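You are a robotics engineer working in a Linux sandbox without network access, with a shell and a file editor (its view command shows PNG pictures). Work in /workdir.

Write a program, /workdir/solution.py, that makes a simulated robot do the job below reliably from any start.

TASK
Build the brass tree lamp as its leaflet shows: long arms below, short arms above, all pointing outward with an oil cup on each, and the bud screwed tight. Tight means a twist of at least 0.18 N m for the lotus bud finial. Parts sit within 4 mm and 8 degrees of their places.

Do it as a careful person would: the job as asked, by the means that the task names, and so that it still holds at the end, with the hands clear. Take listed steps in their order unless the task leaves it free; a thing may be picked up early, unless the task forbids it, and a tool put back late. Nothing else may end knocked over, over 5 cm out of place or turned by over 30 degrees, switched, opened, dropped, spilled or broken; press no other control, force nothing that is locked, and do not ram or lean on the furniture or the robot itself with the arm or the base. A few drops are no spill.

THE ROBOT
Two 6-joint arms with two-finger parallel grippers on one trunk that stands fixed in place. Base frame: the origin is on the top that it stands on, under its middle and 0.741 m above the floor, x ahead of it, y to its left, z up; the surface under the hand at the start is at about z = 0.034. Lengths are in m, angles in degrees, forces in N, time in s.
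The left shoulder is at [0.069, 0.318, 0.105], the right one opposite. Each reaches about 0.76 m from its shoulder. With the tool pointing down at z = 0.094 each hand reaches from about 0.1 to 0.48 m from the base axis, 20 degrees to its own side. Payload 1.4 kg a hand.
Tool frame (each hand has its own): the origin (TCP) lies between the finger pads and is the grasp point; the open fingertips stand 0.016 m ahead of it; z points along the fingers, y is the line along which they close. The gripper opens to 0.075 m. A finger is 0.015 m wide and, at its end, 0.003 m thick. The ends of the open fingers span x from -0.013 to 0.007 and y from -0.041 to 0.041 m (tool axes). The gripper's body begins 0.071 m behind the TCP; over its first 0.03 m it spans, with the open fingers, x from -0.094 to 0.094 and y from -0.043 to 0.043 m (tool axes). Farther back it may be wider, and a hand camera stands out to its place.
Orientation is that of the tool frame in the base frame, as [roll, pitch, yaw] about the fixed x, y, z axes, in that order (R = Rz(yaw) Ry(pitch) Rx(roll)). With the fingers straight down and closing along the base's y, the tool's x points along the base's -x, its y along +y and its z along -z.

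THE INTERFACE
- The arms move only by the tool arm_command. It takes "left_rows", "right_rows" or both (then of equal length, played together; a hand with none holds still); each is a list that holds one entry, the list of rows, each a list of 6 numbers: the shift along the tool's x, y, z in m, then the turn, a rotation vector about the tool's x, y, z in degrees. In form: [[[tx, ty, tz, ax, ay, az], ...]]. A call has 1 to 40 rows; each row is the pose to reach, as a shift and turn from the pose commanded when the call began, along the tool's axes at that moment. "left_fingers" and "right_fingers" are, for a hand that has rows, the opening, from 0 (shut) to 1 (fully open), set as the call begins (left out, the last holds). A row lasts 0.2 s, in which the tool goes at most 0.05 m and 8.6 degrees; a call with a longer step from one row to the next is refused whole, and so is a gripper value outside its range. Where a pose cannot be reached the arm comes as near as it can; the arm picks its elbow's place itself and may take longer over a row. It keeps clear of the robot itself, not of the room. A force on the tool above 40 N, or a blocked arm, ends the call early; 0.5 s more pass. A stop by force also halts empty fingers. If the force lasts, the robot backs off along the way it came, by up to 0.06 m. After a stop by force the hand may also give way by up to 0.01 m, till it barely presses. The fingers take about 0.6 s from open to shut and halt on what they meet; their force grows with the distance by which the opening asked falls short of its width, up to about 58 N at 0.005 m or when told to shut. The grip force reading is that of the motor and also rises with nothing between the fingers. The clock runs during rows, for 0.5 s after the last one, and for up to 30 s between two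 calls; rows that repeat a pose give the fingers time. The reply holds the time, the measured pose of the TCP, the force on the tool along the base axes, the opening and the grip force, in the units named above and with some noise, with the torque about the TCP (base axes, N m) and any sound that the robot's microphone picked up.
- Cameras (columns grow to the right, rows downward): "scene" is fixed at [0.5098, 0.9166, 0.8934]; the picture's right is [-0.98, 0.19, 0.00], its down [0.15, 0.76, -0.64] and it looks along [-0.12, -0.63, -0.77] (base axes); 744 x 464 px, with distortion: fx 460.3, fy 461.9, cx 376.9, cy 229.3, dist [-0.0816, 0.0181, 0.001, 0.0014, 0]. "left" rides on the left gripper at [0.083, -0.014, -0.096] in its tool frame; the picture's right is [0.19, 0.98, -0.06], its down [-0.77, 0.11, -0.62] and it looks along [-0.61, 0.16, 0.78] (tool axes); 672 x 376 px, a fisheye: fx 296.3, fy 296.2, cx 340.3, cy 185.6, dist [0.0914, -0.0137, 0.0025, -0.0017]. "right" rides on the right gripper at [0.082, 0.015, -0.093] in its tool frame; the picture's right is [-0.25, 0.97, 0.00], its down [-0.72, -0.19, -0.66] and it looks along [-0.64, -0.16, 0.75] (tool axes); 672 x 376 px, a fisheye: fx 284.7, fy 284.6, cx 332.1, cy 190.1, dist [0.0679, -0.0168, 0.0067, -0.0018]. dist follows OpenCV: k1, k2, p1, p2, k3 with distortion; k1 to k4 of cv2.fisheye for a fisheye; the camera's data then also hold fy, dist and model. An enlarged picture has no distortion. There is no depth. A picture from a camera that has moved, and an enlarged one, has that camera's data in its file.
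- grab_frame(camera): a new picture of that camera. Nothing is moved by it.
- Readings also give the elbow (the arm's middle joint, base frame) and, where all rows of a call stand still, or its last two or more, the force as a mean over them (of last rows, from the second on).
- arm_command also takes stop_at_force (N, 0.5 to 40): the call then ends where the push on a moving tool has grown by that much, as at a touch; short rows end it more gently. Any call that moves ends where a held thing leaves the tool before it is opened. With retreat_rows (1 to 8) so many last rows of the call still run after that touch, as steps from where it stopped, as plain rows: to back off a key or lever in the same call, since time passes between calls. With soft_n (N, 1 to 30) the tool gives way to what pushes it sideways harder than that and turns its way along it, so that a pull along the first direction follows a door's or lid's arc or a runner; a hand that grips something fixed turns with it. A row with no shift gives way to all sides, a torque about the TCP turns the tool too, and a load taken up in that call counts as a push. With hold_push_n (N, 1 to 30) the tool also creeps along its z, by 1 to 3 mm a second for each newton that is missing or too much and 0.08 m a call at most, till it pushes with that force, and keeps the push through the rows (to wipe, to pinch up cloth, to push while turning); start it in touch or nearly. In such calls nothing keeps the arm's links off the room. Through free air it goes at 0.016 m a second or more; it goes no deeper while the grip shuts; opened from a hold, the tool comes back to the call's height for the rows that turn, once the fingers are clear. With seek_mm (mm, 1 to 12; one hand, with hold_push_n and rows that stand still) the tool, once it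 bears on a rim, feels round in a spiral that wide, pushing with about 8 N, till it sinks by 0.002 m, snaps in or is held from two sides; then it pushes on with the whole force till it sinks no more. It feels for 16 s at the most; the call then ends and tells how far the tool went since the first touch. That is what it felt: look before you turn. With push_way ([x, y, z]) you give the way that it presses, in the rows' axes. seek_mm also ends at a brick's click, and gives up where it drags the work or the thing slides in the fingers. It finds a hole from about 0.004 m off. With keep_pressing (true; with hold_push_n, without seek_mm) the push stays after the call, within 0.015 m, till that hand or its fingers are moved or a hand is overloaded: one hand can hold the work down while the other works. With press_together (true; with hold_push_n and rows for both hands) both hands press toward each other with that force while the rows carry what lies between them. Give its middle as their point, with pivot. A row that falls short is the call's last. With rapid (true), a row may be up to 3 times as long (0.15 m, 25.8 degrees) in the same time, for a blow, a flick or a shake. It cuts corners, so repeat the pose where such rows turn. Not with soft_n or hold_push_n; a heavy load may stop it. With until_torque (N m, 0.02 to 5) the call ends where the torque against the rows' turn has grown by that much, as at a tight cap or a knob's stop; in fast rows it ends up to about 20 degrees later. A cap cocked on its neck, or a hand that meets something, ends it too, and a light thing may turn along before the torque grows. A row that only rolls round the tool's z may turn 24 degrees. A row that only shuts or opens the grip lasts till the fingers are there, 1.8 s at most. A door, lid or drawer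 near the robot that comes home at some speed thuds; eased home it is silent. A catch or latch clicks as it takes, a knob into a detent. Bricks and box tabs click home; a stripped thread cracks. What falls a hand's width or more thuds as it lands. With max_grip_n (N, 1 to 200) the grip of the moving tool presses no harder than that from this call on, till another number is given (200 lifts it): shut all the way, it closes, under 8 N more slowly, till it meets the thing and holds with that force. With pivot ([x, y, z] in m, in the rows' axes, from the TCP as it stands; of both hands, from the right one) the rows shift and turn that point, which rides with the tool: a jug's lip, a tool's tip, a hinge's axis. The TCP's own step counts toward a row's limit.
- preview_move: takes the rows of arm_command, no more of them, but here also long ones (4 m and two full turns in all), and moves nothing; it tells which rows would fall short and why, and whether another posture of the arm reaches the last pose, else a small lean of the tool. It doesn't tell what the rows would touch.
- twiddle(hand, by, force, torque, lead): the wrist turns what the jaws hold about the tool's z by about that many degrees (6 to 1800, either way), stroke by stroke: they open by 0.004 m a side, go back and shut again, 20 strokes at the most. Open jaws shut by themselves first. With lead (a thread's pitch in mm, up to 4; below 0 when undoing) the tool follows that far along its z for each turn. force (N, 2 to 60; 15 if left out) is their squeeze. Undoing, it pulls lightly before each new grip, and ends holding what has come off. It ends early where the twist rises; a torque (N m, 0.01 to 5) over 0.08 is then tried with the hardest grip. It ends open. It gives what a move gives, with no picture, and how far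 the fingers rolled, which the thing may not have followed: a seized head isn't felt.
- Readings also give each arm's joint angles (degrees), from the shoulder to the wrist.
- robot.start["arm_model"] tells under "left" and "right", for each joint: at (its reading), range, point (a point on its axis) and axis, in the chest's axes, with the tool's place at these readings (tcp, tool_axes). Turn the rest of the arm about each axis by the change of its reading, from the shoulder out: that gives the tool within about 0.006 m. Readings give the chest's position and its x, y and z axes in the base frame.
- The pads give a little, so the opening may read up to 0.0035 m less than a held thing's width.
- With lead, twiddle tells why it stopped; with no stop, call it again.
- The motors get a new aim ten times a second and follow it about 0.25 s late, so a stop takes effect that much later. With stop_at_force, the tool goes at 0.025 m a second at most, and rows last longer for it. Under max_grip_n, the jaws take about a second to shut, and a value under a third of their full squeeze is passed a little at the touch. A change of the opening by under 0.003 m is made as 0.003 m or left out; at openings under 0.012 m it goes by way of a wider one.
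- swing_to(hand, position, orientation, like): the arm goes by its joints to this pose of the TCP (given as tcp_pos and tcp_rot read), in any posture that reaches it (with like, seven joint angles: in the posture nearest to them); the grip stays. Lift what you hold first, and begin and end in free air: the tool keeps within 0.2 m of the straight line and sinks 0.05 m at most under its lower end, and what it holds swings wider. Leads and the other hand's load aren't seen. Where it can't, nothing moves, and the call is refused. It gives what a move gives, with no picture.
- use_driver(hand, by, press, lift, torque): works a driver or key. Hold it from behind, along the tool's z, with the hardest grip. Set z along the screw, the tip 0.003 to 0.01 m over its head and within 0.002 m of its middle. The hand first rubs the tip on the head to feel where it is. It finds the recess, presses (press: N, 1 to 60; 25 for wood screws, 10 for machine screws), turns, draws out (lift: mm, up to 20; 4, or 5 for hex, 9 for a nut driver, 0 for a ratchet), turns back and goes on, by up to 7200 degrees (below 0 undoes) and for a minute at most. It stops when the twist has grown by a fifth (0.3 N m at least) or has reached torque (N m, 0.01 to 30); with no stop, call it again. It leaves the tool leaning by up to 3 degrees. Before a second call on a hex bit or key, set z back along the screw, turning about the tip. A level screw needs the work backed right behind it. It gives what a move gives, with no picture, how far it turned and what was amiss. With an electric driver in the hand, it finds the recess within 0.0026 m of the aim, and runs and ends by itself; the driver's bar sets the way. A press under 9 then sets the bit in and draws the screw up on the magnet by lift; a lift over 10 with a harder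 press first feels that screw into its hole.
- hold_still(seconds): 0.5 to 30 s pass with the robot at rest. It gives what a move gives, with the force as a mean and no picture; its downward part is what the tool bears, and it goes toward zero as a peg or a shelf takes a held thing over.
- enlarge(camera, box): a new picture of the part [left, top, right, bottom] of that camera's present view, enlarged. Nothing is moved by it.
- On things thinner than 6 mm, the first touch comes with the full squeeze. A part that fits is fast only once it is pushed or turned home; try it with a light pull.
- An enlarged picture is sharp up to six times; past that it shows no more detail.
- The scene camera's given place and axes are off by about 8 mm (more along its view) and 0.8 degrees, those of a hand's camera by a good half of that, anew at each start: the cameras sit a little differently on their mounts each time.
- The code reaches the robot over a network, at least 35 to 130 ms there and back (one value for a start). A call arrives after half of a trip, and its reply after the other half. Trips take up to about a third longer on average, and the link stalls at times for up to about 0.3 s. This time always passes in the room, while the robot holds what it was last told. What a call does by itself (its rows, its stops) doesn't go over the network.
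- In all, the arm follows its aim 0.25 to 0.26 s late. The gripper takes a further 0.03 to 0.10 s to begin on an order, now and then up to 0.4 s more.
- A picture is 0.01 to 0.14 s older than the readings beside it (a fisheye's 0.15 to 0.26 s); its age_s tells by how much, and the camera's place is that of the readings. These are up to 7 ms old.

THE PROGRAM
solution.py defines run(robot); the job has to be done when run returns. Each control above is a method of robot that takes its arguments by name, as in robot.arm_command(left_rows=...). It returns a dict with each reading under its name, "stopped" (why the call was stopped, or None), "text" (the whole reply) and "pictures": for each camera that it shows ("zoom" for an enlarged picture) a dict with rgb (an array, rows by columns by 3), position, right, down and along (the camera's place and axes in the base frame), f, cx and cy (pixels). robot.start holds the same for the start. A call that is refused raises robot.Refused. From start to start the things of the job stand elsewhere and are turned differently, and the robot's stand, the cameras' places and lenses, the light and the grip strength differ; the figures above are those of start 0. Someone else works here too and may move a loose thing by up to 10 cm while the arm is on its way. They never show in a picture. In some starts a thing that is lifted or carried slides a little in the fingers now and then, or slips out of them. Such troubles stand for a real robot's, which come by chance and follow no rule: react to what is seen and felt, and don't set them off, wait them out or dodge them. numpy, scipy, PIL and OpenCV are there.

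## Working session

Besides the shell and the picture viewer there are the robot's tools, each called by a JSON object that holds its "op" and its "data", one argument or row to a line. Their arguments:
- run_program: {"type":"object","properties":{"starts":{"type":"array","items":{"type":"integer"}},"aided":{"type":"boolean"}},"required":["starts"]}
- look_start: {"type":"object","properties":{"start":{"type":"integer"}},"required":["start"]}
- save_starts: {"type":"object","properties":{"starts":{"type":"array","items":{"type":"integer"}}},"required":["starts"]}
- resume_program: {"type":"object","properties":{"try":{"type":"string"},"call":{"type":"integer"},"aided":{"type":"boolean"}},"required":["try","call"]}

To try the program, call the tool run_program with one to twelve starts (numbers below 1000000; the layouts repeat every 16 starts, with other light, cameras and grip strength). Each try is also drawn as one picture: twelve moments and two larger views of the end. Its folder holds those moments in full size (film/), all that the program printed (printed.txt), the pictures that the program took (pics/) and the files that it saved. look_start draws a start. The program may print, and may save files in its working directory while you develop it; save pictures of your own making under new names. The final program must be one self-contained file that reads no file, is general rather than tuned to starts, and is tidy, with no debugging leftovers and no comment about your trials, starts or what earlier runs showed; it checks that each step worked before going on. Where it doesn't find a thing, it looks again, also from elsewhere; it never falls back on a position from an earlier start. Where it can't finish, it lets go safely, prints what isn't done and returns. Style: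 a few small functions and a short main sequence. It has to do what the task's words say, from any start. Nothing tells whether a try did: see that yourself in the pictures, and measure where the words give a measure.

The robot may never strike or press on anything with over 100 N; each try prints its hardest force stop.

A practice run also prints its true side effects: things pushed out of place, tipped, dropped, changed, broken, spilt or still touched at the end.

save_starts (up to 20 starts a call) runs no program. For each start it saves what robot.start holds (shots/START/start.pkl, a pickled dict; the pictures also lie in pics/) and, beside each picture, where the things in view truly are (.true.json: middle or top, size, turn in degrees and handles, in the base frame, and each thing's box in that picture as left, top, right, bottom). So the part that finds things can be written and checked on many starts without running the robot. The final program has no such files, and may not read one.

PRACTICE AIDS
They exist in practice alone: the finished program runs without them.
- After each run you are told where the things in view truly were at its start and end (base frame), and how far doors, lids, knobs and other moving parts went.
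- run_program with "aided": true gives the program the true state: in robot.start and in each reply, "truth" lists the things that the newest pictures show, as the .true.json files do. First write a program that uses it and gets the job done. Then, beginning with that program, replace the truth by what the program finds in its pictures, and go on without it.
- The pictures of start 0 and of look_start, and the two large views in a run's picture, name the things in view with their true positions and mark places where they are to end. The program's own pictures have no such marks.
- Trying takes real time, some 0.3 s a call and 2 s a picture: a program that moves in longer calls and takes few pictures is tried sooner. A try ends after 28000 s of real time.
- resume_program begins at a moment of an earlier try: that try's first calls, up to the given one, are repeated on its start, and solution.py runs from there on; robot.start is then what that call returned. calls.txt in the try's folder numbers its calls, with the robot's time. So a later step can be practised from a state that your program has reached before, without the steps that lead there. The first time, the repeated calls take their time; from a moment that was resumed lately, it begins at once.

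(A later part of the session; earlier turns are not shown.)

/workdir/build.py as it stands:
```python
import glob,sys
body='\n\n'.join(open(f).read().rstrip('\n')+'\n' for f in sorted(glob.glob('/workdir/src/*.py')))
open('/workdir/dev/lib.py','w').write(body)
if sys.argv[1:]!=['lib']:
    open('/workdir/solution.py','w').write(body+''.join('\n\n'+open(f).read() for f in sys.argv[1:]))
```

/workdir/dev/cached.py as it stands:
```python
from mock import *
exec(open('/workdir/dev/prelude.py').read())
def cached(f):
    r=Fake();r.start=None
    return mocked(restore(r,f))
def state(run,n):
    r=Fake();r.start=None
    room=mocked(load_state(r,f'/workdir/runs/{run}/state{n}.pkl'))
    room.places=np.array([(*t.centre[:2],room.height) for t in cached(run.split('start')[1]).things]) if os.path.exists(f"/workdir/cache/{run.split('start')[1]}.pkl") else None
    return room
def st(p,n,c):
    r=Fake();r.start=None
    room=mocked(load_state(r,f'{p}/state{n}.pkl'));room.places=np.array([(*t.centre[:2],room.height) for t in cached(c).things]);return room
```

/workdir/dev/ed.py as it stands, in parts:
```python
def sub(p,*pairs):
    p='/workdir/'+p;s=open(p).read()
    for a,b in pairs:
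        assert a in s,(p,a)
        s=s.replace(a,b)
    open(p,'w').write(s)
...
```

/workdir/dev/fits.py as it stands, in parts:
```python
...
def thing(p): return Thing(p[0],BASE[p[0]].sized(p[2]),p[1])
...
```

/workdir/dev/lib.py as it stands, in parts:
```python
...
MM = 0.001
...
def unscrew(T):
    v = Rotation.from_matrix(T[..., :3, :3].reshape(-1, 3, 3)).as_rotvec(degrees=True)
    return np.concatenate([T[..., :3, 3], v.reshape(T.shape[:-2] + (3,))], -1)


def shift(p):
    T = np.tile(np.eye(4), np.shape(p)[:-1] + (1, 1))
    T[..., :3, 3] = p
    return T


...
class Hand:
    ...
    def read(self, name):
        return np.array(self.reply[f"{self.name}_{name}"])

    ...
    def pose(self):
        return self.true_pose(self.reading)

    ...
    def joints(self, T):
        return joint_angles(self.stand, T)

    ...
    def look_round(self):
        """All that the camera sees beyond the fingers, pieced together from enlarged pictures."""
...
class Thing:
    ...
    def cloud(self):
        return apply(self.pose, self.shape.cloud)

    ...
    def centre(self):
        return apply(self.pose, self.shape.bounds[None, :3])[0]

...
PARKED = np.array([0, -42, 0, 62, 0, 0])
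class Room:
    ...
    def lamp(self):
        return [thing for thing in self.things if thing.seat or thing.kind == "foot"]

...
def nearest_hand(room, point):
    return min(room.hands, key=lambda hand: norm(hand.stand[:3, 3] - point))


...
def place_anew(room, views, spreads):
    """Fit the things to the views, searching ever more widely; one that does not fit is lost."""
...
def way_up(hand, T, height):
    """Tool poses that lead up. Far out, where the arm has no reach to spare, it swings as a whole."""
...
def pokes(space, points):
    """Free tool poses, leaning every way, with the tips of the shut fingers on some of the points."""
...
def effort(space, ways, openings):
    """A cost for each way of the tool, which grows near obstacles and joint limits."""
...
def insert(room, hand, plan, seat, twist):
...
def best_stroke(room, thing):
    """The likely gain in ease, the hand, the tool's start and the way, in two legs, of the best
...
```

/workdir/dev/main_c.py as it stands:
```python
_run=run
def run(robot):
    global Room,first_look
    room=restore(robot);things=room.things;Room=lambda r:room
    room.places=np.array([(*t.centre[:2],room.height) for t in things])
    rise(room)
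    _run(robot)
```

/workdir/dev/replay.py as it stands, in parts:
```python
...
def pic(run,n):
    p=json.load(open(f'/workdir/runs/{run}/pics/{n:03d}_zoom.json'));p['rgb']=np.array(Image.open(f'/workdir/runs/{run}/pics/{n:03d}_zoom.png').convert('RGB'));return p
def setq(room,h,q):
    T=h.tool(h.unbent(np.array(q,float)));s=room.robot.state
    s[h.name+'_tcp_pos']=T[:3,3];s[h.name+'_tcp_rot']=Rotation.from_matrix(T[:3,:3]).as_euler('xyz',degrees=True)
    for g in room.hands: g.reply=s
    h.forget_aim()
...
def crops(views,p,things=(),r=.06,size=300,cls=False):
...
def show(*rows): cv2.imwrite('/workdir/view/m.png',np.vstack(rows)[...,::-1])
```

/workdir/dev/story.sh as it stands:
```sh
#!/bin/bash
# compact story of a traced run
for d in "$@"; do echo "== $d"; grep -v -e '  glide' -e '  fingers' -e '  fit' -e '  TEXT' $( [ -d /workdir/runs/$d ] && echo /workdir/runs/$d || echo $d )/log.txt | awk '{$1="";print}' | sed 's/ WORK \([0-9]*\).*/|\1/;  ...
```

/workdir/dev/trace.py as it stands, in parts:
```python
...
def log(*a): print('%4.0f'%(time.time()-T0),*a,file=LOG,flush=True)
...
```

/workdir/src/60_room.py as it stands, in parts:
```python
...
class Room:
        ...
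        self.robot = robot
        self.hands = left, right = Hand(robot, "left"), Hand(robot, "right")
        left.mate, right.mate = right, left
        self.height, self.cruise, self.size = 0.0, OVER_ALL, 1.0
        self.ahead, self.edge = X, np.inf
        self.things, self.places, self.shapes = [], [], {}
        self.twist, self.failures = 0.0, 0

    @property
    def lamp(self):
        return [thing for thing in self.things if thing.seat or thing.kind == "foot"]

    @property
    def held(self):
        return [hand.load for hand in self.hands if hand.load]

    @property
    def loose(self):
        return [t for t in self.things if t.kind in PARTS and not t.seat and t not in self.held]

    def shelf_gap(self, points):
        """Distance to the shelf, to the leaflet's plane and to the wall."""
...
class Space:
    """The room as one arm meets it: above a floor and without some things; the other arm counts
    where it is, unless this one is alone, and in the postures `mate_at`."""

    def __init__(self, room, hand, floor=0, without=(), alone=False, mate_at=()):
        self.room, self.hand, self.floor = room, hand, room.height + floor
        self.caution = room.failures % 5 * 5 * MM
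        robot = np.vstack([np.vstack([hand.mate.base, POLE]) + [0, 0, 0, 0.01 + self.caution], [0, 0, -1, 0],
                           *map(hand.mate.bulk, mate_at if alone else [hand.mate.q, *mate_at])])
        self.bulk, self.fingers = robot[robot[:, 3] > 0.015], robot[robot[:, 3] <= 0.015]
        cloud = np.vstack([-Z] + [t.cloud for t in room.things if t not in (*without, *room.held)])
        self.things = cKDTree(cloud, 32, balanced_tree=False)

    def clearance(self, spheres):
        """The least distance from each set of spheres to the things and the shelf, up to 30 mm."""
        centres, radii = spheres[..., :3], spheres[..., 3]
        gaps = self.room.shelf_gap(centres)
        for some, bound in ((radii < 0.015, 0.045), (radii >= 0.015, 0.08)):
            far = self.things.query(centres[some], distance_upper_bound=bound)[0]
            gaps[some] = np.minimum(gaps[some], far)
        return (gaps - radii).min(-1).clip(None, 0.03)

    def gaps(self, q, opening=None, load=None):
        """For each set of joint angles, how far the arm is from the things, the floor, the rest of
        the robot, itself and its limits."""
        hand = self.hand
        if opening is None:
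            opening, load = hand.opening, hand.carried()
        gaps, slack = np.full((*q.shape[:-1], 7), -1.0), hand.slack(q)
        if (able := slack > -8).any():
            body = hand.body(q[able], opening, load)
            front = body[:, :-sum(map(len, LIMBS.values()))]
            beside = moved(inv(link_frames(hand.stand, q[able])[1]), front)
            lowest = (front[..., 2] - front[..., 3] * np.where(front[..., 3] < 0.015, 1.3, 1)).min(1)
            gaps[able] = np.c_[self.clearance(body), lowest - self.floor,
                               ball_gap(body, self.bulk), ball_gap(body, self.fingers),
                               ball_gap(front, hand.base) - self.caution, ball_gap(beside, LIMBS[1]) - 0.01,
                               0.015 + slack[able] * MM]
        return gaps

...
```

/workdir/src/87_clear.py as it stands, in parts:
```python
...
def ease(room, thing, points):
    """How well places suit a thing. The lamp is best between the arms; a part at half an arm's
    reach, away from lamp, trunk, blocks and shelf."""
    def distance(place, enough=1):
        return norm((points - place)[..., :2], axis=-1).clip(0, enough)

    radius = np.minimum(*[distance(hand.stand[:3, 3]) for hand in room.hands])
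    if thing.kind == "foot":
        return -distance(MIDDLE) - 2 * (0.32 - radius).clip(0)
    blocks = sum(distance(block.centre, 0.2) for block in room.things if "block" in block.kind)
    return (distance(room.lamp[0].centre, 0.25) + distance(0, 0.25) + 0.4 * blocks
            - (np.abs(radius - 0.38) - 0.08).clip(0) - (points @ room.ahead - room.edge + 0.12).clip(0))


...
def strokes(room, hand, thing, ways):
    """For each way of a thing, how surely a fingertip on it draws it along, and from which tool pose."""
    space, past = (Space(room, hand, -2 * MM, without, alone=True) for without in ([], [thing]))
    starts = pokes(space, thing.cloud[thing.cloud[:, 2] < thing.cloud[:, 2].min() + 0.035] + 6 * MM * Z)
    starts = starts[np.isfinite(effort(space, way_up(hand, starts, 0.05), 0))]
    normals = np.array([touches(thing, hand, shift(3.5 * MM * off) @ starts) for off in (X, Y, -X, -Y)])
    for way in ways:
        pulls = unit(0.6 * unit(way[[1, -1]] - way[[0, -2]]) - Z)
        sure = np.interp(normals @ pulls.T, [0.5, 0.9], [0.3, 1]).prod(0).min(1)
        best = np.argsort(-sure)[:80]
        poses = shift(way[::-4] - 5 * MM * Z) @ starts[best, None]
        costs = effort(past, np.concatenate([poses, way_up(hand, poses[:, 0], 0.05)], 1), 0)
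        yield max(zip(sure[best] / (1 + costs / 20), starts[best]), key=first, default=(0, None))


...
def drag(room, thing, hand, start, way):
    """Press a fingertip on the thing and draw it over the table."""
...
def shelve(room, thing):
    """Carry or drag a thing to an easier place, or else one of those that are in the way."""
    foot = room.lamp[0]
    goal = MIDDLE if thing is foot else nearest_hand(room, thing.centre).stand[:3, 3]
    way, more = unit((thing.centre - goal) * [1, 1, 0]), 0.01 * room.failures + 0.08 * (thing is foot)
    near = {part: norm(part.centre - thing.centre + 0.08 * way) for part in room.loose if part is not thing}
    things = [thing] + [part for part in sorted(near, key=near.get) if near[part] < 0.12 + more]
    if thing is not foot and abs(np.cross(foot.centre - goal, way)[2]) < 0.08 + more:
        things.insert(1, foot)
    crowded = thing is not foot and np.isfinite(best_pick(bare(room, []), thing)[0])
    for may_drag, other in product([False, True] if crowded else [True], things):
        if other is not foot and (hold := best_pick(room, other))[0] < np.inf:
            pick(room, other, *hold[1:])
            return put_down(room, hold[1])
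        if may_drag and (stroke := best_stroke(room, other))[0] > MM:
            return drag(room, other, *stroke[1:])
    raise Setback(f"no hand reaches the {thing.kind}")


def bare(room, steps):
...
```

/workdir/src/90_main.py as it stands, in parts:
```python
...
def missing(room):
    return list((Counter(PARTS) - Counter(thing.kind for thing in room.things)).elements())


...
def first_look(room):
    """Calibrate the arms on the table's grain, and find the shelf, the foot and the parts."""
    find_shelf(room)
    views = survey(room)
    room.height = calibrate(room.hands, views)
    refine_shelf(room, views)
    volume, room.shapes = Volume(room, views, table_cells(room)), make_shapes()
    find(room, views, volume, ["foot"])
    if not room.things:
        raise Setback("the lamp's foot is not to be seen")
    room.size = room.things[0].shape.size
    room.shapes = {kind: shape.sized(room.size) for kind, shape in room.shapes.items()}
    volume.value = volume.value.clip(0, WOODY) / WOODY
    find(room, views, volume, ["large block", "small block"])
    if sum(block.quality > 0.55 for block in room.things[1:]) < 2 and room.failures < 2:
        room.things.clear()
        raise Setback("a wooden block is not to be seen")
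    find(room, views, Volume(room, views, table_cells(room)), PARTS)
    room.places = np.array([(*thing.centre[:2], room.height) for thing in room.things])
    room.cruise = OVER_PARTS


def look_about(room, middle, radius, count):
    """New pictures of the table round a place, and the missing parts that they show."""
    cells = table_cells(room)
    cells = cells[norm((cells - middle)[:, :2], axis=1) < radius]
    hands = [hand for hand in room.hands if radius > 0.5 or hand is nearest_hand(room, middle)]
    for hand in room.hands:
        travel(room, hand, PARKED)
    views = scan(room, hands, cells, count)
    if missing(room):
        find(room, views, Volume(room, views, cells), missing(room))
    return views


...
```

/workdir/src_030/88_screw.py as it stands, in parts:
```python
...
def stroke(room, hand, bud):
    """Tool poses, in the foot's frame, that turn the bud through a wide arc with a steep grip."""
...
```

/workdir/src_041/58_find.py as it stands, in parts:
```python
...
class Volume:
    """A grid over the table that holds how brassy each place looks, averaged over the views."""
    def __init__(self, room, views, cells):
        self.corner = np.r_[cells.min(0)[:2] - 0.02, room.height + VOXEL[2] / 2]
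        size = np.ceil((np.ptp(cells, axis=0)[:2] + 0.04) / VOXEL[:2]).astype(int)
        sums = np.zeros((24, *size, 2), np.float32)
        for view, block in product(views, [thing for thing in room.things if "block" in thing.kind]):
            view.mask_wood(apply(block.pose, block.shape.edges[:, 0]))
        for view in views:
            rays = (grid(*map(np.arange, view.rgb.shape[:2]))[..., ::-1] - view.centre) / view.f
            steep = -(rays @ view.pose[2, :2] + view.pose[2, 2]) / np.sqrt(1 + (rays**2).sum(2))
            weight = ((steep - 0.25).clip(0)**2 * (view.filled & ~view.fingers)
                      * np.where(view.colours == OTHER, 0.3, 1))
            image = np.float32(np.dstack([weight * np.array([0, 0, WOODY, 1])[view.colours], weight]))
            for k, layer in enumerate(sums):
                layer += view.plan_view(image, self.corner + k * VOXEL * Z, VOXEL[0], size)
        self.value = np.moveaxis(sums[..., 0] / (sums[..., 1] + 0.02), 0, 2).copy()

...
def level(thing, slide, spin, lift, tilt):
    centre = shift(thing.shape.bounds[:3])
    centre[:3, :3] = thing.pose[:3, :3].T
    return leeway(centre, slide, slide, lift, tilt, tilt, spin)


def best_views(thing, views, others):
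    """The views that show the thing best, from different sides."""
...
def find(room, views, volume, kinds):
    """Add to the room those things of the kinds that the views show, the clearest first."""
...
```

```bash
cd /workdir && grep -n '"block" in\|"block" not in' src/*.py; python3 - <<'E'
import sys; sys.path.insert(0,'/workdir/dev')
from ed import *
sub('src/60_room.py',
('''    @property
    def held(self):''','''    @property
    def blocks(self):
        return [thing for thing in self.things if "block" in thing.kind]

    @property
    def held(self):'''),
('''    """The room as one arm meets it: above a floor and without some things; the other arm counts
    where it is, unless this one is alone, and in the postures `mate_at`."""

    def __init__(self, room, hand, floor=0, without=(), alone=False, mate_at=()):
        self.room, self.hand, self.floor = room, hand, room.height + floor
''','''    """The room as one arm meets it: above a floor, without some things and with a wrist that may
    sag; the other arm counts where it is, unless this one is alone, and in the postures `mate_at`."""

    def __init__(self, room, hand, floor=0, without=(), alone=False, mate_at=(), sag=0):
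        self.room, self.hand, self.floor, self.sag = room, hand, room.height + floor, sag
'''),
('''            gaps[able] = np.c_[self.clearance(body), lowest - self.floor,''','''            sagging = body - (body[..., 3:] > 0.03) * [0, 0, self.sag, 0]
            gaps[able] = np.c_[self.clearance(sagging), lowest - self.floor,'''))
sub('src/87_clear.py',
('for block in room.things if "block" in block.kind)','for block in room.blocks)'),
('''    space, past = (Space(room, hand, -2 * MM, without, alone=True) for without in ([], [thing]))''',
'''    space, past = (Space(room, hand, -2 * MM, without, alone=True, sag=0.018) for without in ([], [thing]))'''))
sub('src/58_find.py',('product(views, [thing for thing in room.things if "block" in thing.kind])','product(views, room.blocks)'))
sub('src/90_main.py',
('for block in room.things[1:]) < 2','for block in room.blocks) < 2'),
('''    """New pictures of the table round a place, and the missing parts that they show."""''','''    """New pictures of the table round a place. Find the blocks and the missing parts in them."""'''),
('''    if missing(room):
        find(room, views, Volume(room, views, cells), missing(room))''','''    for block in room.blocks:
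        if norm(block.centre - middle) < radius and (chosen := best_views(block, views, room.things)):
            with suppress(Setback):
                place_anew(room, chosen, {block: level(block, 8 * MM, 5, 0.2 * MM, 0.05)})
    if missing(room):
        find(room, views, Volume(room, views, cells), missing(room))'''))
E
python3 build.py lib >/dev/null; cd dev; cat > t_blk3.py <<'E'
from replay import *
import re
def looks(run):
    """(work number, first zoom index, count) of each look_about"""
    calls=[l for l in open(f'/workdir/runs/{run}/calls.txt')]
    return calls
print(''.join(looks('039_start40')[:3]+looks('039_start40')[200:206])[:1500]);print(sorted(os.listdir('/workdir/runs/039_start40/pics'))[170:180])
E
python3 t_blk3.py
```

```text
src/58_find.py:25:        for view, block in product(views, [thing for thing in room.things if "block" in thing.kind]):
src/58_find.py:97:        if "block" not in known.kind or set(kinds) - set(PARTS):
src/87_clear.py:15:    blocks = sum(distance(block.centre, 0.2) for block in room.things if "block" in block.kind)
1 0.1 s enlarge
2 1.1 s swing_to
3 2.7 s arm_command
201 301.1 s enlarge
202 305.8 s arm_command
203 308.2 s arm_command
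204 308.3 s enlarge
205 308.4 s enlarge
206 308.6 s enlarge

['107_zoom.json', '107_zoom.png', '1082_zoom.json', '1082_zoom.png', '1083_zoom.json', '1083_zoom.png', '1087_zoom.json', '1087_zoom.png', '1088_zoom.json', '1088_zoom.png']
```

```bash
cd /workdir/dev; cat > t_blk3.py <<'E'
from replay import *
import re
def looks(run):
    calls=[l.split() for l in open(f'/workdir/runs/{run}/calls.txt')]
    calls=[(int(c[0]),float(c[1]),c[3]) for c in calls if c[0].isdigit()]
    L=open(f'/workdir/runs/{run}/log.txt').read()
    W=[(int(m[1]),float(m[2]),m.start()) for m in re.finditer(r'WORK (\d+) t ([\d.]+)',L)]+[(0,1e9,len(L))]
    for (n,t0,a),(_,t1,b) in zip(W,W[1:]):
        if 'look_about' in L[a:b]:
            cs=[c for c in calls if t0<c[1]<=t1];trip=[c[0] for c,d,e in zip(cs,cs[1:],cs[2:]) if c[2]==d[2]==e[2]=='enlarge']
            room=state(run,n);views=[]
            for h in room.hands: setq(room,h,PARKED)
            lost=[t for t in room.things if t.lost and t not in room.held]
            if not lost: continue
            mid=(room.lamp[0] if lost[0] in room.lamp else lost[0]).centre;h=nearest_hand(room,mid)
            for k in trip[:6]:
                it=iter(range(k,k+3));h.enlarge=lambda box:pic(run,next(it));views.append(h.look_round())
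            yield n,room,mid,views
if __name__=='__main__':
  for run in sys.argv[1:]:
    for n,room,mid,views in looks(run):
        for block in room.blocks:
            if norm(block.centre-mid)<.25 and (chosen:=best_views(block,views,room.things)):
                P=block.pose;t=time.time()
                try: place_anew(room,chosen,{block:level(block,8*MM,5,.2*MM,.05)})
                except Setback as e: print(e)
                print(run,n,block.kind,'d%.2f'%norm(block.centre-mid),len(chosen),'q%.2f'%block.quality,(block.pose-P)[:3,3]*1e3,unscrew(block.pose@inv(P))[5].round(1),'%.1fs'%(time.time()-t),flush=True)
E
export OMP_NUM_THREADS=1; (timeout 550 python3 t_blk3.py 039_start40 041_start58 041_start47 040_start44 039_start43 > /tmp/a.txt 2>&1 &  timeout 550 python3 t_blk3.py 041_start54 041_start48 041_start46 040_start57 039_start35 > /tmp/b.txt 2>&1; wait); cat /tmp/a.txt /tmp/b.txt | cut -c5-120
```

```text
eback (most recent call last):
le "/workdir/dev/t_blk3.py", line 21, in <module>
for n,room,mid,views in looks(run):
                        ~~~~~^^^^^
le "/workdir/dev/t_blk3.py", line 17, in looks
it=iter(range(k,k+3));h.enlarge=lambda box:pic(run,next(it));views.append(h.look_round())
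                                                                          ~~~~~~~~~~~~^^
le "/workdir/dev/lib.py", line 367, in look_round
tile = self.enlarge([left, 0, left + 240, 240])
le "/workdir/dev/t_blk3.py", line 17, in <lambda>
it=iter(range(k,k+3));h.enlarge=lambda box:pic(run,next(it));views.append(h.look_round())
                                           ~~~^^^^^^^^^^^^^^
le "/workdir/dev/replay.py", line 5, in pic
p=json.load(open(f'/workdir/runs/{run}/pics/{n:03d}_zoom.json'));p['rgb']=np.array(Image.open(f'/workdir/runs/{run}/
            ~~~~^^^^^^^^^^^^^^^^^^^^^^^^^^^^^^^^^^^^^^^^^^^^^^^
NotFoundError: [Errno 2] No such file or directory: '/workdir/runs/039_start40/pics/137_zoom.json'
eback (most recent call last):
le "/workdir/dev/t_blk3.py", line 21, in <module>
for n,room,mid,views in looks(run):
                        ~~~~~^^^^^
le "/workdir/dev/t_blk3.py", line 17, in looks
it=iter(range(k,k+3));h.enlarge=lambda box:pic(run,next(it));views.append(h.look_round())
                                                                          ~~~~~~~~~~~~^^
le "/workdir/dev/lib.py", line 367, in look_round
tile = self.enlarge([left, 0, left + 240, 240])
le "/workdir/dev/t_blk3.py", line 17, in <lambda>
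it=iter(range(k,k+3));h.enlarge=lambda box:pic(run,next(it));views.append(h.look_round())
                                           ~~~^^^^^^^^^^^^^^
le "/workdir/dev/replay.py", line 5, in pic
p=json.load(open(f'/workdir/runs/{run}/pics/{n:03d}_zoom.json'));p['rgb']=np.array(Image.open(f'/workdir/runs/{run}/
            ~~~~^^^^^^^^^^^^^^^^^^^^^^^^^^^^^^^^^^^^^^^^^^^^^^^
NotFoundError: [Errno 2] No such file or directory: '/workdir/runs/041_start54/pics/137_zoom.json'
```

```bash
cd /workdir/dev; python3 - <<'E'
s=open('t_blk3.py').read()
s=s.replace("    L=open(f","    Z_=dict(zip([c[0] for c in calls if c[2]=='enlarge'],sorted(int(f.split('_')[0]) for f in os.listdir(f'/workdir/runs/{run}/pics') if f.endswith('zoom.json')),strict=True))\n    L=open(f",1).replace("pic(run,next(it))","pic(run,Z_[next(it)])")
open('t_blk3.py','w').write(s)
E
export OMP_NUM_THREADS=1; (timeout 550 python3 t_blk3.py 039_start40 041_start58 041_start47 040_start44 039_start43 > /tmp/a.txt 2>&1 &  timeout 550 python3 t_blk3.py 041_start54 041_start48 041_start46 040_start57 039_start35 > /tmp/b.txt 2>&1; wait); cat /tmp/a.txt /tmp/b.txt | cut -c5-120
```

```text
start40 2 large block d0.17 2 q0.88 [-39.56  71.47   0.84] 33.5 0.8s
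start40 4 large block d0.21 1 q0.89 [-38.02  70.52  -0.51] 33.1 0.3s
start40 5 large block d0.08 2 q0.79 [-39.57  68.71   0.12] 33.4 1.0s
start40 6 large block d0.18 2 q0.92 [-38.03  69.39  -0.14] 33.1 1.0s
start40 15 large block d0.14 1 q0.74 [-39.56  71.17   1.19] 33.9 0.4s
start40 19 small block d0.18 1 q0.96 [-2.05  0.34 -0.02] -0.2 0.2s
start58 18 small block d0.07 1 q0.90 [-0.49 -1.18 -0.01] -0.0 0.2s
start58 19 small block d0.07 1 q0.96 [-0.75 -1.12 -0.04] -0.3 0.2s
start58 20 small block d0.07 1 q0.93 [-1.08  2.17 -0.02] -0.0 0.2s
start58 21 small block d0.07 2 q0.92 [ 0.49 -0.12  0.06] -0.0 0.4s
start58 22 small block d0.07 1 q0.85 [-0.45  1.24 -0.03] 0.0 0.2s
start58 23 small block d0.07 1 q0.78 [-1.99  0.61 -0.02] -0.3 0.2s
start58 24 small block d0.07 2 q0.92 [-1.75 -0.01  0.01] -0.4 0.4s
start58 25 small block d0.07 1 q0.72 [-1.71 -1.02  0.01] -0.9 0.2s
start58 26 small block d0.07 1 q0.91 [-2.13 -0.78 -0.02] -0.8 0.2s
start58 27 small block d0.07 1 q0.92 [-1.43 -1.62 -0.04] -0.8 0.2s
start58 28 small block d0.07 1 q0.81 [-1.22 -0.28  0.04] -0.7 0.2s
start47 7 large block d0.07 2 q0.93 [-0.63  1.48 -0.09] 0.3 0.4s
start43 6 large block d0.06 1 q0.91 [ 0.56 -0.89  0.02] -0.3 0.2s
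start54 3 small block d0.22 1 q0.81 [-1.09  1.87  0.08] -0.2 0.2s
start54 4 large block d0.22 1 q0.81 [-13.7  -11.33  -0.07] 12.5 0.2s
start54 5 large block d0.24 1 q0.91 [-38.02 -44.92   0.33] 19.2 0.3s
start54 6 small block d0.17 1 q0.71 [ 0.81  5.03 -0.38] 0.4 0.3s
start54 8 large block d0.08 1 q0.91 [-38.35 -46.66   0.54] 19.0 0.3s
start54 13 large block d0.25 1 q0.88 [-29.   -43.81   0.2 ] 15.4 0.2s
start54 19 large block d0.21 1 q0.87 [-28.13 -45.19   0.14] 15.1 0.2s
start48 4 large block d0.12 1 q0.96 [0.12 1.11 0.04] 0.1 0.2s
start46 25 small block d0.23 1 q0.85 [ 0.18 -1.04  0.07] -0.1 0.2s
start46 30 small block d0.21 1 q0.94 [ 1.25 -1.23  0.07] -0.1 0.2s
start46 33 large block d0.23 1 q0.84 [-0.13  0.53  0.01] 0.0 0.2s
start57 2 large block d0.17 1 q0.96 [-0.12  1.95  0.02] 0.2 0.2s
start57 9 large block d0.24 2 q0.90 [-0.38  1.51  0.01] 0.3 0.4s
start35 7 large block d0.21 1 q0.86 [0.51 0.65 0.09] 0.1 0.2s
start35 24 large block d0.19 2 q0.97 [ 0.29 -1.18  0.1 ] 0.0 0.4s
```

```bash
cd /workdir/dev; cat > t_blk4.py <<'E'
from t_blk3 import *
run='041_start54';ims=[];pics=[]
def plan(room,extra):
    im=np.zeros((450,450,3),np.uint8)
    for t,c in [(t,(255,200,0)) for t in room.things]+extra:
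        for x,y,_ in t.cloud[::3]: cv2.circle(im,(int((.58-y)*1e3),int((.9-x)*1e3)),0,c)
    return im
ims.append(plan(state(run,3),[]))
for n,room,mid,views in looks(run):
    if n not in (4,5): continue
    b=room.blocks[0];b=min(room.blocks,key=lambda t:norm(t.centre-mid));c=copy(b);room.things.append(c);room.things.remove(b)
    ch=best_views(c,views,room.things);place_anew(room,ch,{c:level(c,8*MM,5,.2*MM,.05)})
    ims.append(plan(room,[(b,(0,0,255)),(c,(255,0,0))]));pics.append(crops(ch[:1],c.centre,[c],r=.17,size=450))
    if n==5: break
from fits import loadfit
show(np.hstack(ims),np.hstack([*pics,0*pics[0]]))
E
OMP_NUM_THREADS=1 timeout 300 python3 t_blk4.py
```

```text
(no output)
```

View /workdir/view/m.png

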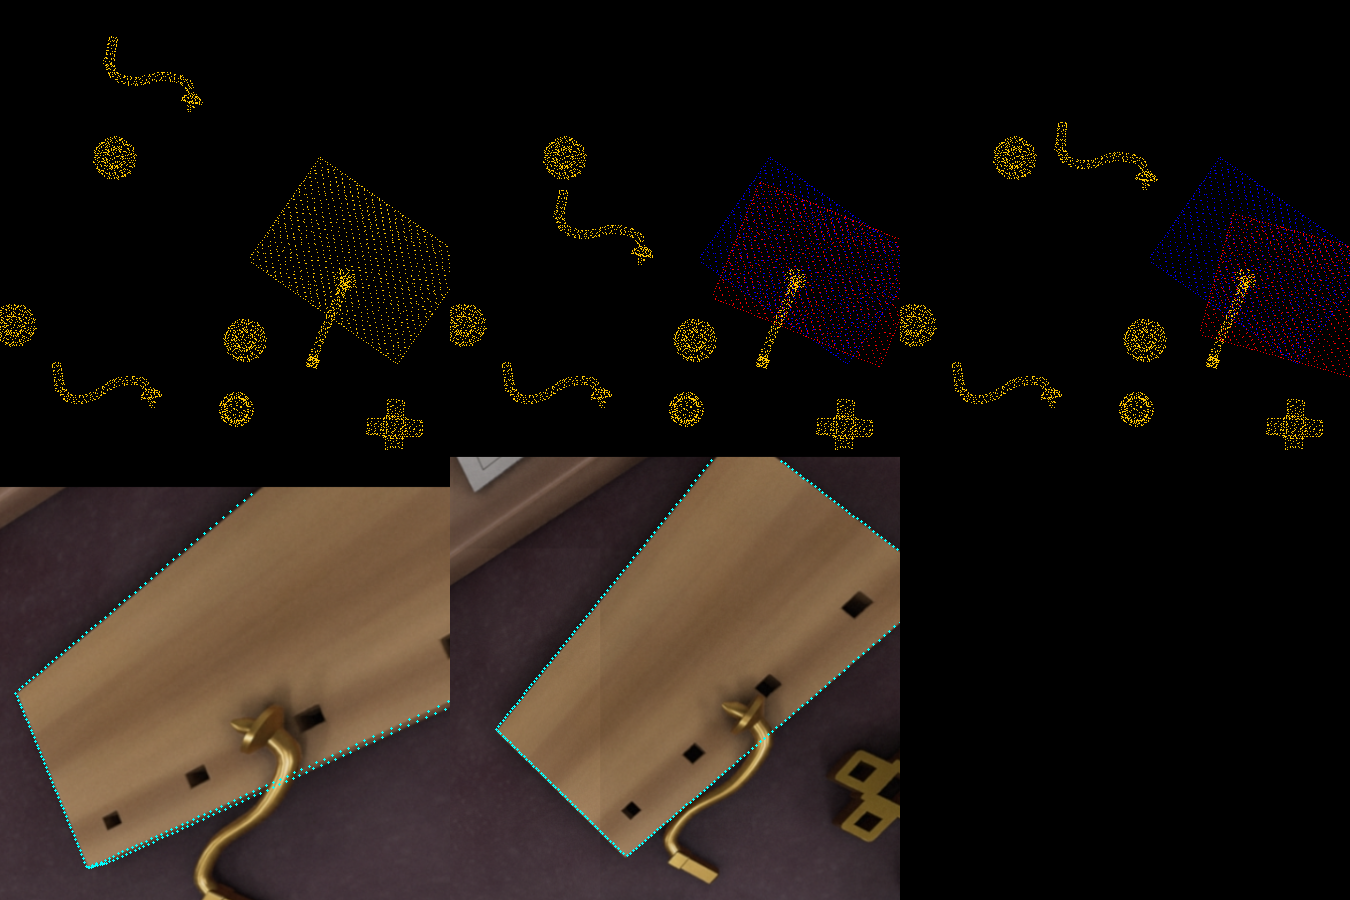

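```bash
cd /workdir && python3 - <<'E'
import sys; sys.path.insert(0,'/workdir/dev')
from ed import *
sub('src/60_room.py',
('''    """The room as one arm meets it: above a floor, without some things and with a wrist that may
    sag; the other arm counts where it is, unless this one is alone, and in the postures `mate_at`."""

    def __init__(self, room, hand, floor=0, without=(), alone=False, mate_at=(), sag=0):
        self.room, self.hand, self.floor, self.sag = room, hand, room.height + floor, sag
''','''    """The room as one arm meets it: above a floor and without some things; the other arm counts
    where it is, unless this one is alone, and in the postures `mate_at`. An arm that is dragging
    something sinks and sways behind its fingertips."""

    def __init__(self, room, hand, floor=0, without=(), alone=False, mate_at=(), dragging=False):
        self.room, self.hand, self.floor = room, hand, room.height + floor
        self.sway = dragging * np.array([0, 0, -0.08, 0.04])
'''),
('''            sagging = body - (body[..., 3:] > 0.03) * [0, 0, self.sag, 0]
            gaps[able] = np.c_[self.clearance(sagging), lowest - self.floor,''','''            lever = norm((body - body[:, :1])[..., :2], axis=2, keepdims=True).clip(0, 0.24)
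            gaps[able] = np.c_[self.clearance(body + lever * self.sway), lowest - self.floor,'''),
('''(radii >= 0.015, 0.08)):''','''(radii >= 0.015, 0.08)):'''))
sub('src/87_clear.py',
('''    space, past = (Space(room, hand, -2 * MM, without, alone=True, sag=0.018) for without in ([], [thing]))''',
'''    space = Space(room, hand, -2 * MM, alone=True)
    past = Space(room, hand, -2 * MM, without=[thing], alone=True, dragging=True)'''),
('''    starts = starts[np.isfinite(effort(space, way_up(hand, starts, 0.05), 0))]''',
'''    starts = starts[np.isfinite(effort(space, way_up(hand, starts, 0.05), 0) + effort(past, starts[:, None], 0))]'''),
('way[::-4] - 5 * MM * Z','way[::-2] - 5 * MM * Z'))
E
python3 build.py lib > /dev/null; cat dev/dry.py dev/all.sh
```

```text
"""dry run of solution.py on the kinematic mock, without vision"""
from cached import *
import os,traceback
for f in sys.argv[1:]:
    os.makedirs(f'/tmp/dry_start{f}',exist_ok=True);os.chdir(f'/tmp/dry_start{f}')
    G={};exec(compile(open('/workdir/solution.py').read(),'/workdir/solution.py','exec'),G)
    def sight(room,hands,spreads,p=None):
        for t in spreads: t.lost=False
    _gr=G["grasp"]
    def grasp(hand,thing,g,w,**k):
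        sf=hand.set_fingers;hand.set_fingers=lambda o:sf(.004 if thing.kind=="cup" and abs(g[2,1])>.5 else w);_gr(hand,thing,g,w);del hand.set_fingers
    def review(room):
        for t in room.lamp: t.lost=False
    _drag=G['drag']
    def drag(room,t,*a):
        _drag(room,t,*a);t.lost=False
    def twist(h,arc,g): h.glide(arc[0]);h.play(arc[::3]);return .4
    def look(*a): raise SystemExit('missing')
    G.update(sight=sight,grasp=grasp,review_lamp=review,drag=drag,twist=twist,look_about=look)
    _sb=G['Setback'].__init__;ns=[0]
    def sb(self,*a):
        _sb(self,*a);fr=sys._getframe(1)
        while fr and 'room' not in fr.f_locals: fr=fr.f_back
        ns[0]+=1;G['save_state'](fr.f_locals['room'],f'sb{ns[0]}.pkl')
        if ns[0]>14: raise SystemExit('too many')
    G['Setback'].__init__=sb;G['print']=lambda s,*a,**k:s.startswith('Setback') or print(s,*a,**k)
    m=Mock(pickle.load(open(f'/workdir/cache/{f}.pkl','rb'))['start']);t0=time.process_time()
    try: G['run'](m)
    except SystemExit as e: print(e)
    except Exception: print(traceback.format_exc(limit=-2)[-500:])
    L=open('log.txt').read()
    print('==',f,'cpu %.0f'%(time.process_time()-t0),'calls',m.calls,'rows',m.rows,{k:L.count(' '+k+' ')-L.count('glide '+k) for k in 'pick hand_over insert put_down drag'.split()},dict(Counter(l.split('SETBACK')[1] for l in L.split('\n') if 'SETBACK' in l)),flush=True)
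#!/bin/bash
# usage: all.sh script.py  -> runs over all surveyed starts in two processes
export OMP_NUM_THREADS=1 OPENBLAS_NUM_THREADS=1
python3 $1 ${A:-6 12 16 17 18 19 20 21} > /tmp/o1 2>&1 & python3 $1 ${B:-23 24 26 27 29 30 31} > /tmp/o2 2>&1; wait; tail -c 3500 /tmp/o1; tail -c 3500 /tmp/o2
```

```bash
cd /workdir && sed -i 's/G.update(sight=sight,/G.update(glimpse=lambda room,h,t,d:sight(room,h,[t]),sight=sight,/' dev/dry.py && python3 build.py dev/prelude.py dev/trace.py dev/main_c.py && cd dev && timeout 3600 ./all.sh dry.py
```

```text
Still running in the background as job /tmp/bash_jobs.1000/83014d105f1c (pid 13663).
```

```bash
J=/tmp/bash_jobs.1000/83014d105f1c; for i in $(seq 57); do [ -f $J/rc ] && break; sleep 10; done; cat $J/rc 2>/dev/null; grep -v "is built" /tmp/o1 /tmp/o2 -h | cut -c1-260
```

```text
== 6 cpu 358 calls 559 rows 4440 {'pick': 21, 'hand_over': 10, 'insert': 20, 'put_down': 1, 'drag': 3} {' no hand reaches the long arm': 3}
== 12 cpu 287 calls 538 rows 4078 {'pick': 20, 'hand_over': 11, 'insert': 20, 'put_down': 0, 'drag': 0} {}
== 16 cpu 314 calls 610 rows 4942 {'pick': 23, 'hand_over': 14, 'insert': 20, 'put_down': 3, 'drag': 2} {}
== 17 cpu 290 calls 532 rows 4213 {'pick': 21, 'hand_over': 8, 'insert': 20, 'put_down': 1, 'drag': 1} {}
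== 18 cpu 261 calls 516 rows 4091 {'pick': 21, 'hand_over': 8, 'insert': 20, 'put_down': 1, 'drag': 1} {}
== 19 cpu 319 calls 581 rows 4725 {'pick': 22, 'hand_over': 11, 'insert': 20, 'put_down': 2, 'drag': 2} {}
== 20 cpu 261 calls 473 rows 3599 {'pick': 20, 'hand_over': 5, 'insert': 20, 'put_down': 0, 'drag': 0} {}
== 23 cpu 264 calls 520 rows 4139 {'pick': 21, 'hand_over': 7, 'insert': 20, 'put_down': 1, 'drag': 2} {}
== 24 cpu 270 calls 561 rows 4488 {'pick': 22, 'hand_over': 11, 'insert': 20, 'put_down': 2, 'drag': 1} {}
== 26 cpu 269 calls 488 rows 3826 {'pick': 21, 'hand_over': 6, 'insert': 20, 'put_down': 1, 'drag': 0} {}
== 27 cpu 244 calls 482 rows 3741 {'pick': 21, 'hand_over': 6, 'insert': 20, 'put_down': 1, 'drag': 0} {}
== 29 cpu 261 calls 533 rows 4193 {'pick': 21, 'hand_over': 10, 'insert': 20, 'put_down': 1, 'drag': 1} {}
== 30 cpu 270 calls 552 rows 4345 {'pick': 21, 'hand_over': 11, 'insert': 20, 'put_down': 1, 'drag': 0} {}
== 31 cpu 249 calls 505 rows 3941 {'pick': 20, 'hand_over': 8, 'insert': 20, 'put_down': 0, 'drag': 1} {}
```

```bash
J=/tmp/bash_jobs.1000/83014d105f1c; for i in $(seq 40); do [ -f $J/rc ] && break; sleep 10; done; tail -1 /tmp/o1 | cut -c1-200; cd /workdir/dev; ./story.sh /tmp/dry_start6
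```

```text
== 21 cpu 246 calls 503 rows 3811 {'pick': 20, 'hand_over': 10, 'insert': 20, 'put_down': 0, 'drag': 0} {}
== /tmp/dry_start6
|1,shelve foot,drag foot L |2,shelve cup,pick cup L,put_down L |3,shelve LA,!!no hand reaches the LA |4,shelve LA,!!no hand reaches the LA |5,shelve LA,!!no hand reaches the LA |6,shelve LA,drag foot L |7,shelve LA,drag LA L |8,pick LX R,insR |9,pick LA L,insL |10,pick LA L,insL |11,pick LA L,ho,ho,insL |12,pick LA L,ho,ho,insL |13,pick cup R,insR |14,pick cup L,insL |15,pick cup R,insR |16,pick cup L,insL |17,pick spacer L,insL |18,pick SX L,insL |19,pick SA L,insL |20,pick SA R,ho,ho,insR |21,pick SA R,ho,insL |22,pick SA L,ho,insR |23,pick cup L,insL |24,pick cup R,insR |25,pick cup R,insR |26,pick cup L,ho,insR |27,pick bud R,ho,insL |28,screw_down |29,
```

```bash
cd /workdir/dev; cat > t_dr6.py <<'E'
from cached import *
room=st('/tmp/dry_start6',3,6)
t=max(room.loose,key=lambda t:t.centre[0]);h=room.hands[0];print(t.kind,t.centre,room.lamp[0].centre,[(p.kind,p.centre[:2]) for p in room.loose if p.centre[1]>.2])
for k in range(4):
    t0=time.time();s=best_stroke(room,t);print('%.3f'%s[0],s[0] and (s[3][-1],h.joints(s[2])),'%.0fs'%(time.time()-t0))
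sp=Space(room,h,-2*MM,alone=True);past=Space(room,h,-2*MM,[t],alone=True,dragging=True)
S=pokes(sp,t.cloud+6*MM*Z);print(len(S),np.isfinite(effort(sp,way_up(h,S,.05),0)).sum(),np.isfinite(effort(past,S[:,None],0)).sum(),np.isfinite(effort(past,shift(-5*MM*Z)@S[:,None],0)).sum())
for o in room.things:
    if o is not t and norm(o.centre-t.centre)<.45:
        print(o.kind,o.centre,np.isfinite(effort(Space(room,h,-2*MM,[t,o],alone=True,dragging=True),shift(-5*MM*Z)@S[:,None],0)).sum())
E
OMP_NUM_THREADS=1 timeout 500 python3 t_dr6.py
```

```text
long arm [0.82 0.43 0.  ] [0.38 0.32 0.09] [('cup', array([0.15, 0.24])), ('cup', array([0.57, 0.56])), ('spacer', array([0.49, 0.34])), ('cup', array([0.41, 0.22])), ('cup', array([0.56, 0.33])), ('small cross', array([0.37, 0.45])), ('long arm', array([0.58, 0.25])), ('long arm', array([0.82, 0.43])), ('long arm', array([0.51, 0.47]))]
0.000 0.0 6s
0.000 0.0 5s
0.000 0.0 5s
0.000 0.0 5s
50 50 0 0
large block [0.64 0.22 0.01] 0
cup [0.57 0.56 0.01] 0
spacer [0.49 0.34 0.02] 0
cup [0.56 0.33 0.01] 0
long arm [0.58 0.25 0.02] 0
long arm [0.51 0.47 0.  ] 0
large cross [0.47 0.19 0.  ] 0
```

```bash
cd /workdir && python3 - <<'E'
import sys; sys.path.insert(0,'/workdir/dev')
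from ed import *
sub('src/87_clear.py',
('''            return drag(room, other, *stroke[1:])
    raise''','''            return drag(room, other, *stroke[1:])
    if foot in things[1:] and room.failures == 2:
        return shelve(room, foot)
    raise'''))
E
python3 build.py dev/prelude.py dev/trace.py dev/main_c.py && cd dev && A=6 B=24 timeout 570 ./all.sh dry.py; ./story.sh /tmp/dry_start6 | cut -c1-500
```

```text
The lamp is built, and the bud bore 0.40 N m.
== 6 cpu 380 calls 541 rows 4298 {'pick': 22, 'hand_over': 7, 'insert': 20, 'put_down': 2, 'drag': 3} {' no hand reaches the long arm': 2}
The lamp is built, and the bud bore 0.40 N m.
== 24 cpu 266 calls 561 rows 4488 {'pick': 22, 'hand_over': 11, 'insert': 20, 'put_down': 2, 'drag': 1} {}
== /tmp/dry_start6
|1,shelve foot,drag foot L |2,shelve cup,pick cup L,put_down L |3,shelve LA,!!no hand reaches the LA |4,shelve LA,!!no hand reaches the LA |5,shelve LA,shelve foot,pick cup R,put_down R |6,shelve LA,drag foot L |7,shelve LA,drag LA L |8,pick LX R,insR |9,pick LA L,insL |10,pick LA L,insL |11,pick LA L,ho,ho,insL |12,pick LA L,ho,ho,insL |13,pick cup R,insR |14,pick cup R,insR |15,pick cup L,insL |16,pick cup L,insL |17,pick spacer L,insL |18,pick SX L,insL |19,pick SA L,insL |20,pick SA R,insR |
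```

```bash
cd /workdir && cp -r src src_042 && python3 build.py dev/prelude.py dev/trace.py && python3 -m pyflakes solution.py 2>/dev/null | head
```

```text
(no output)
```

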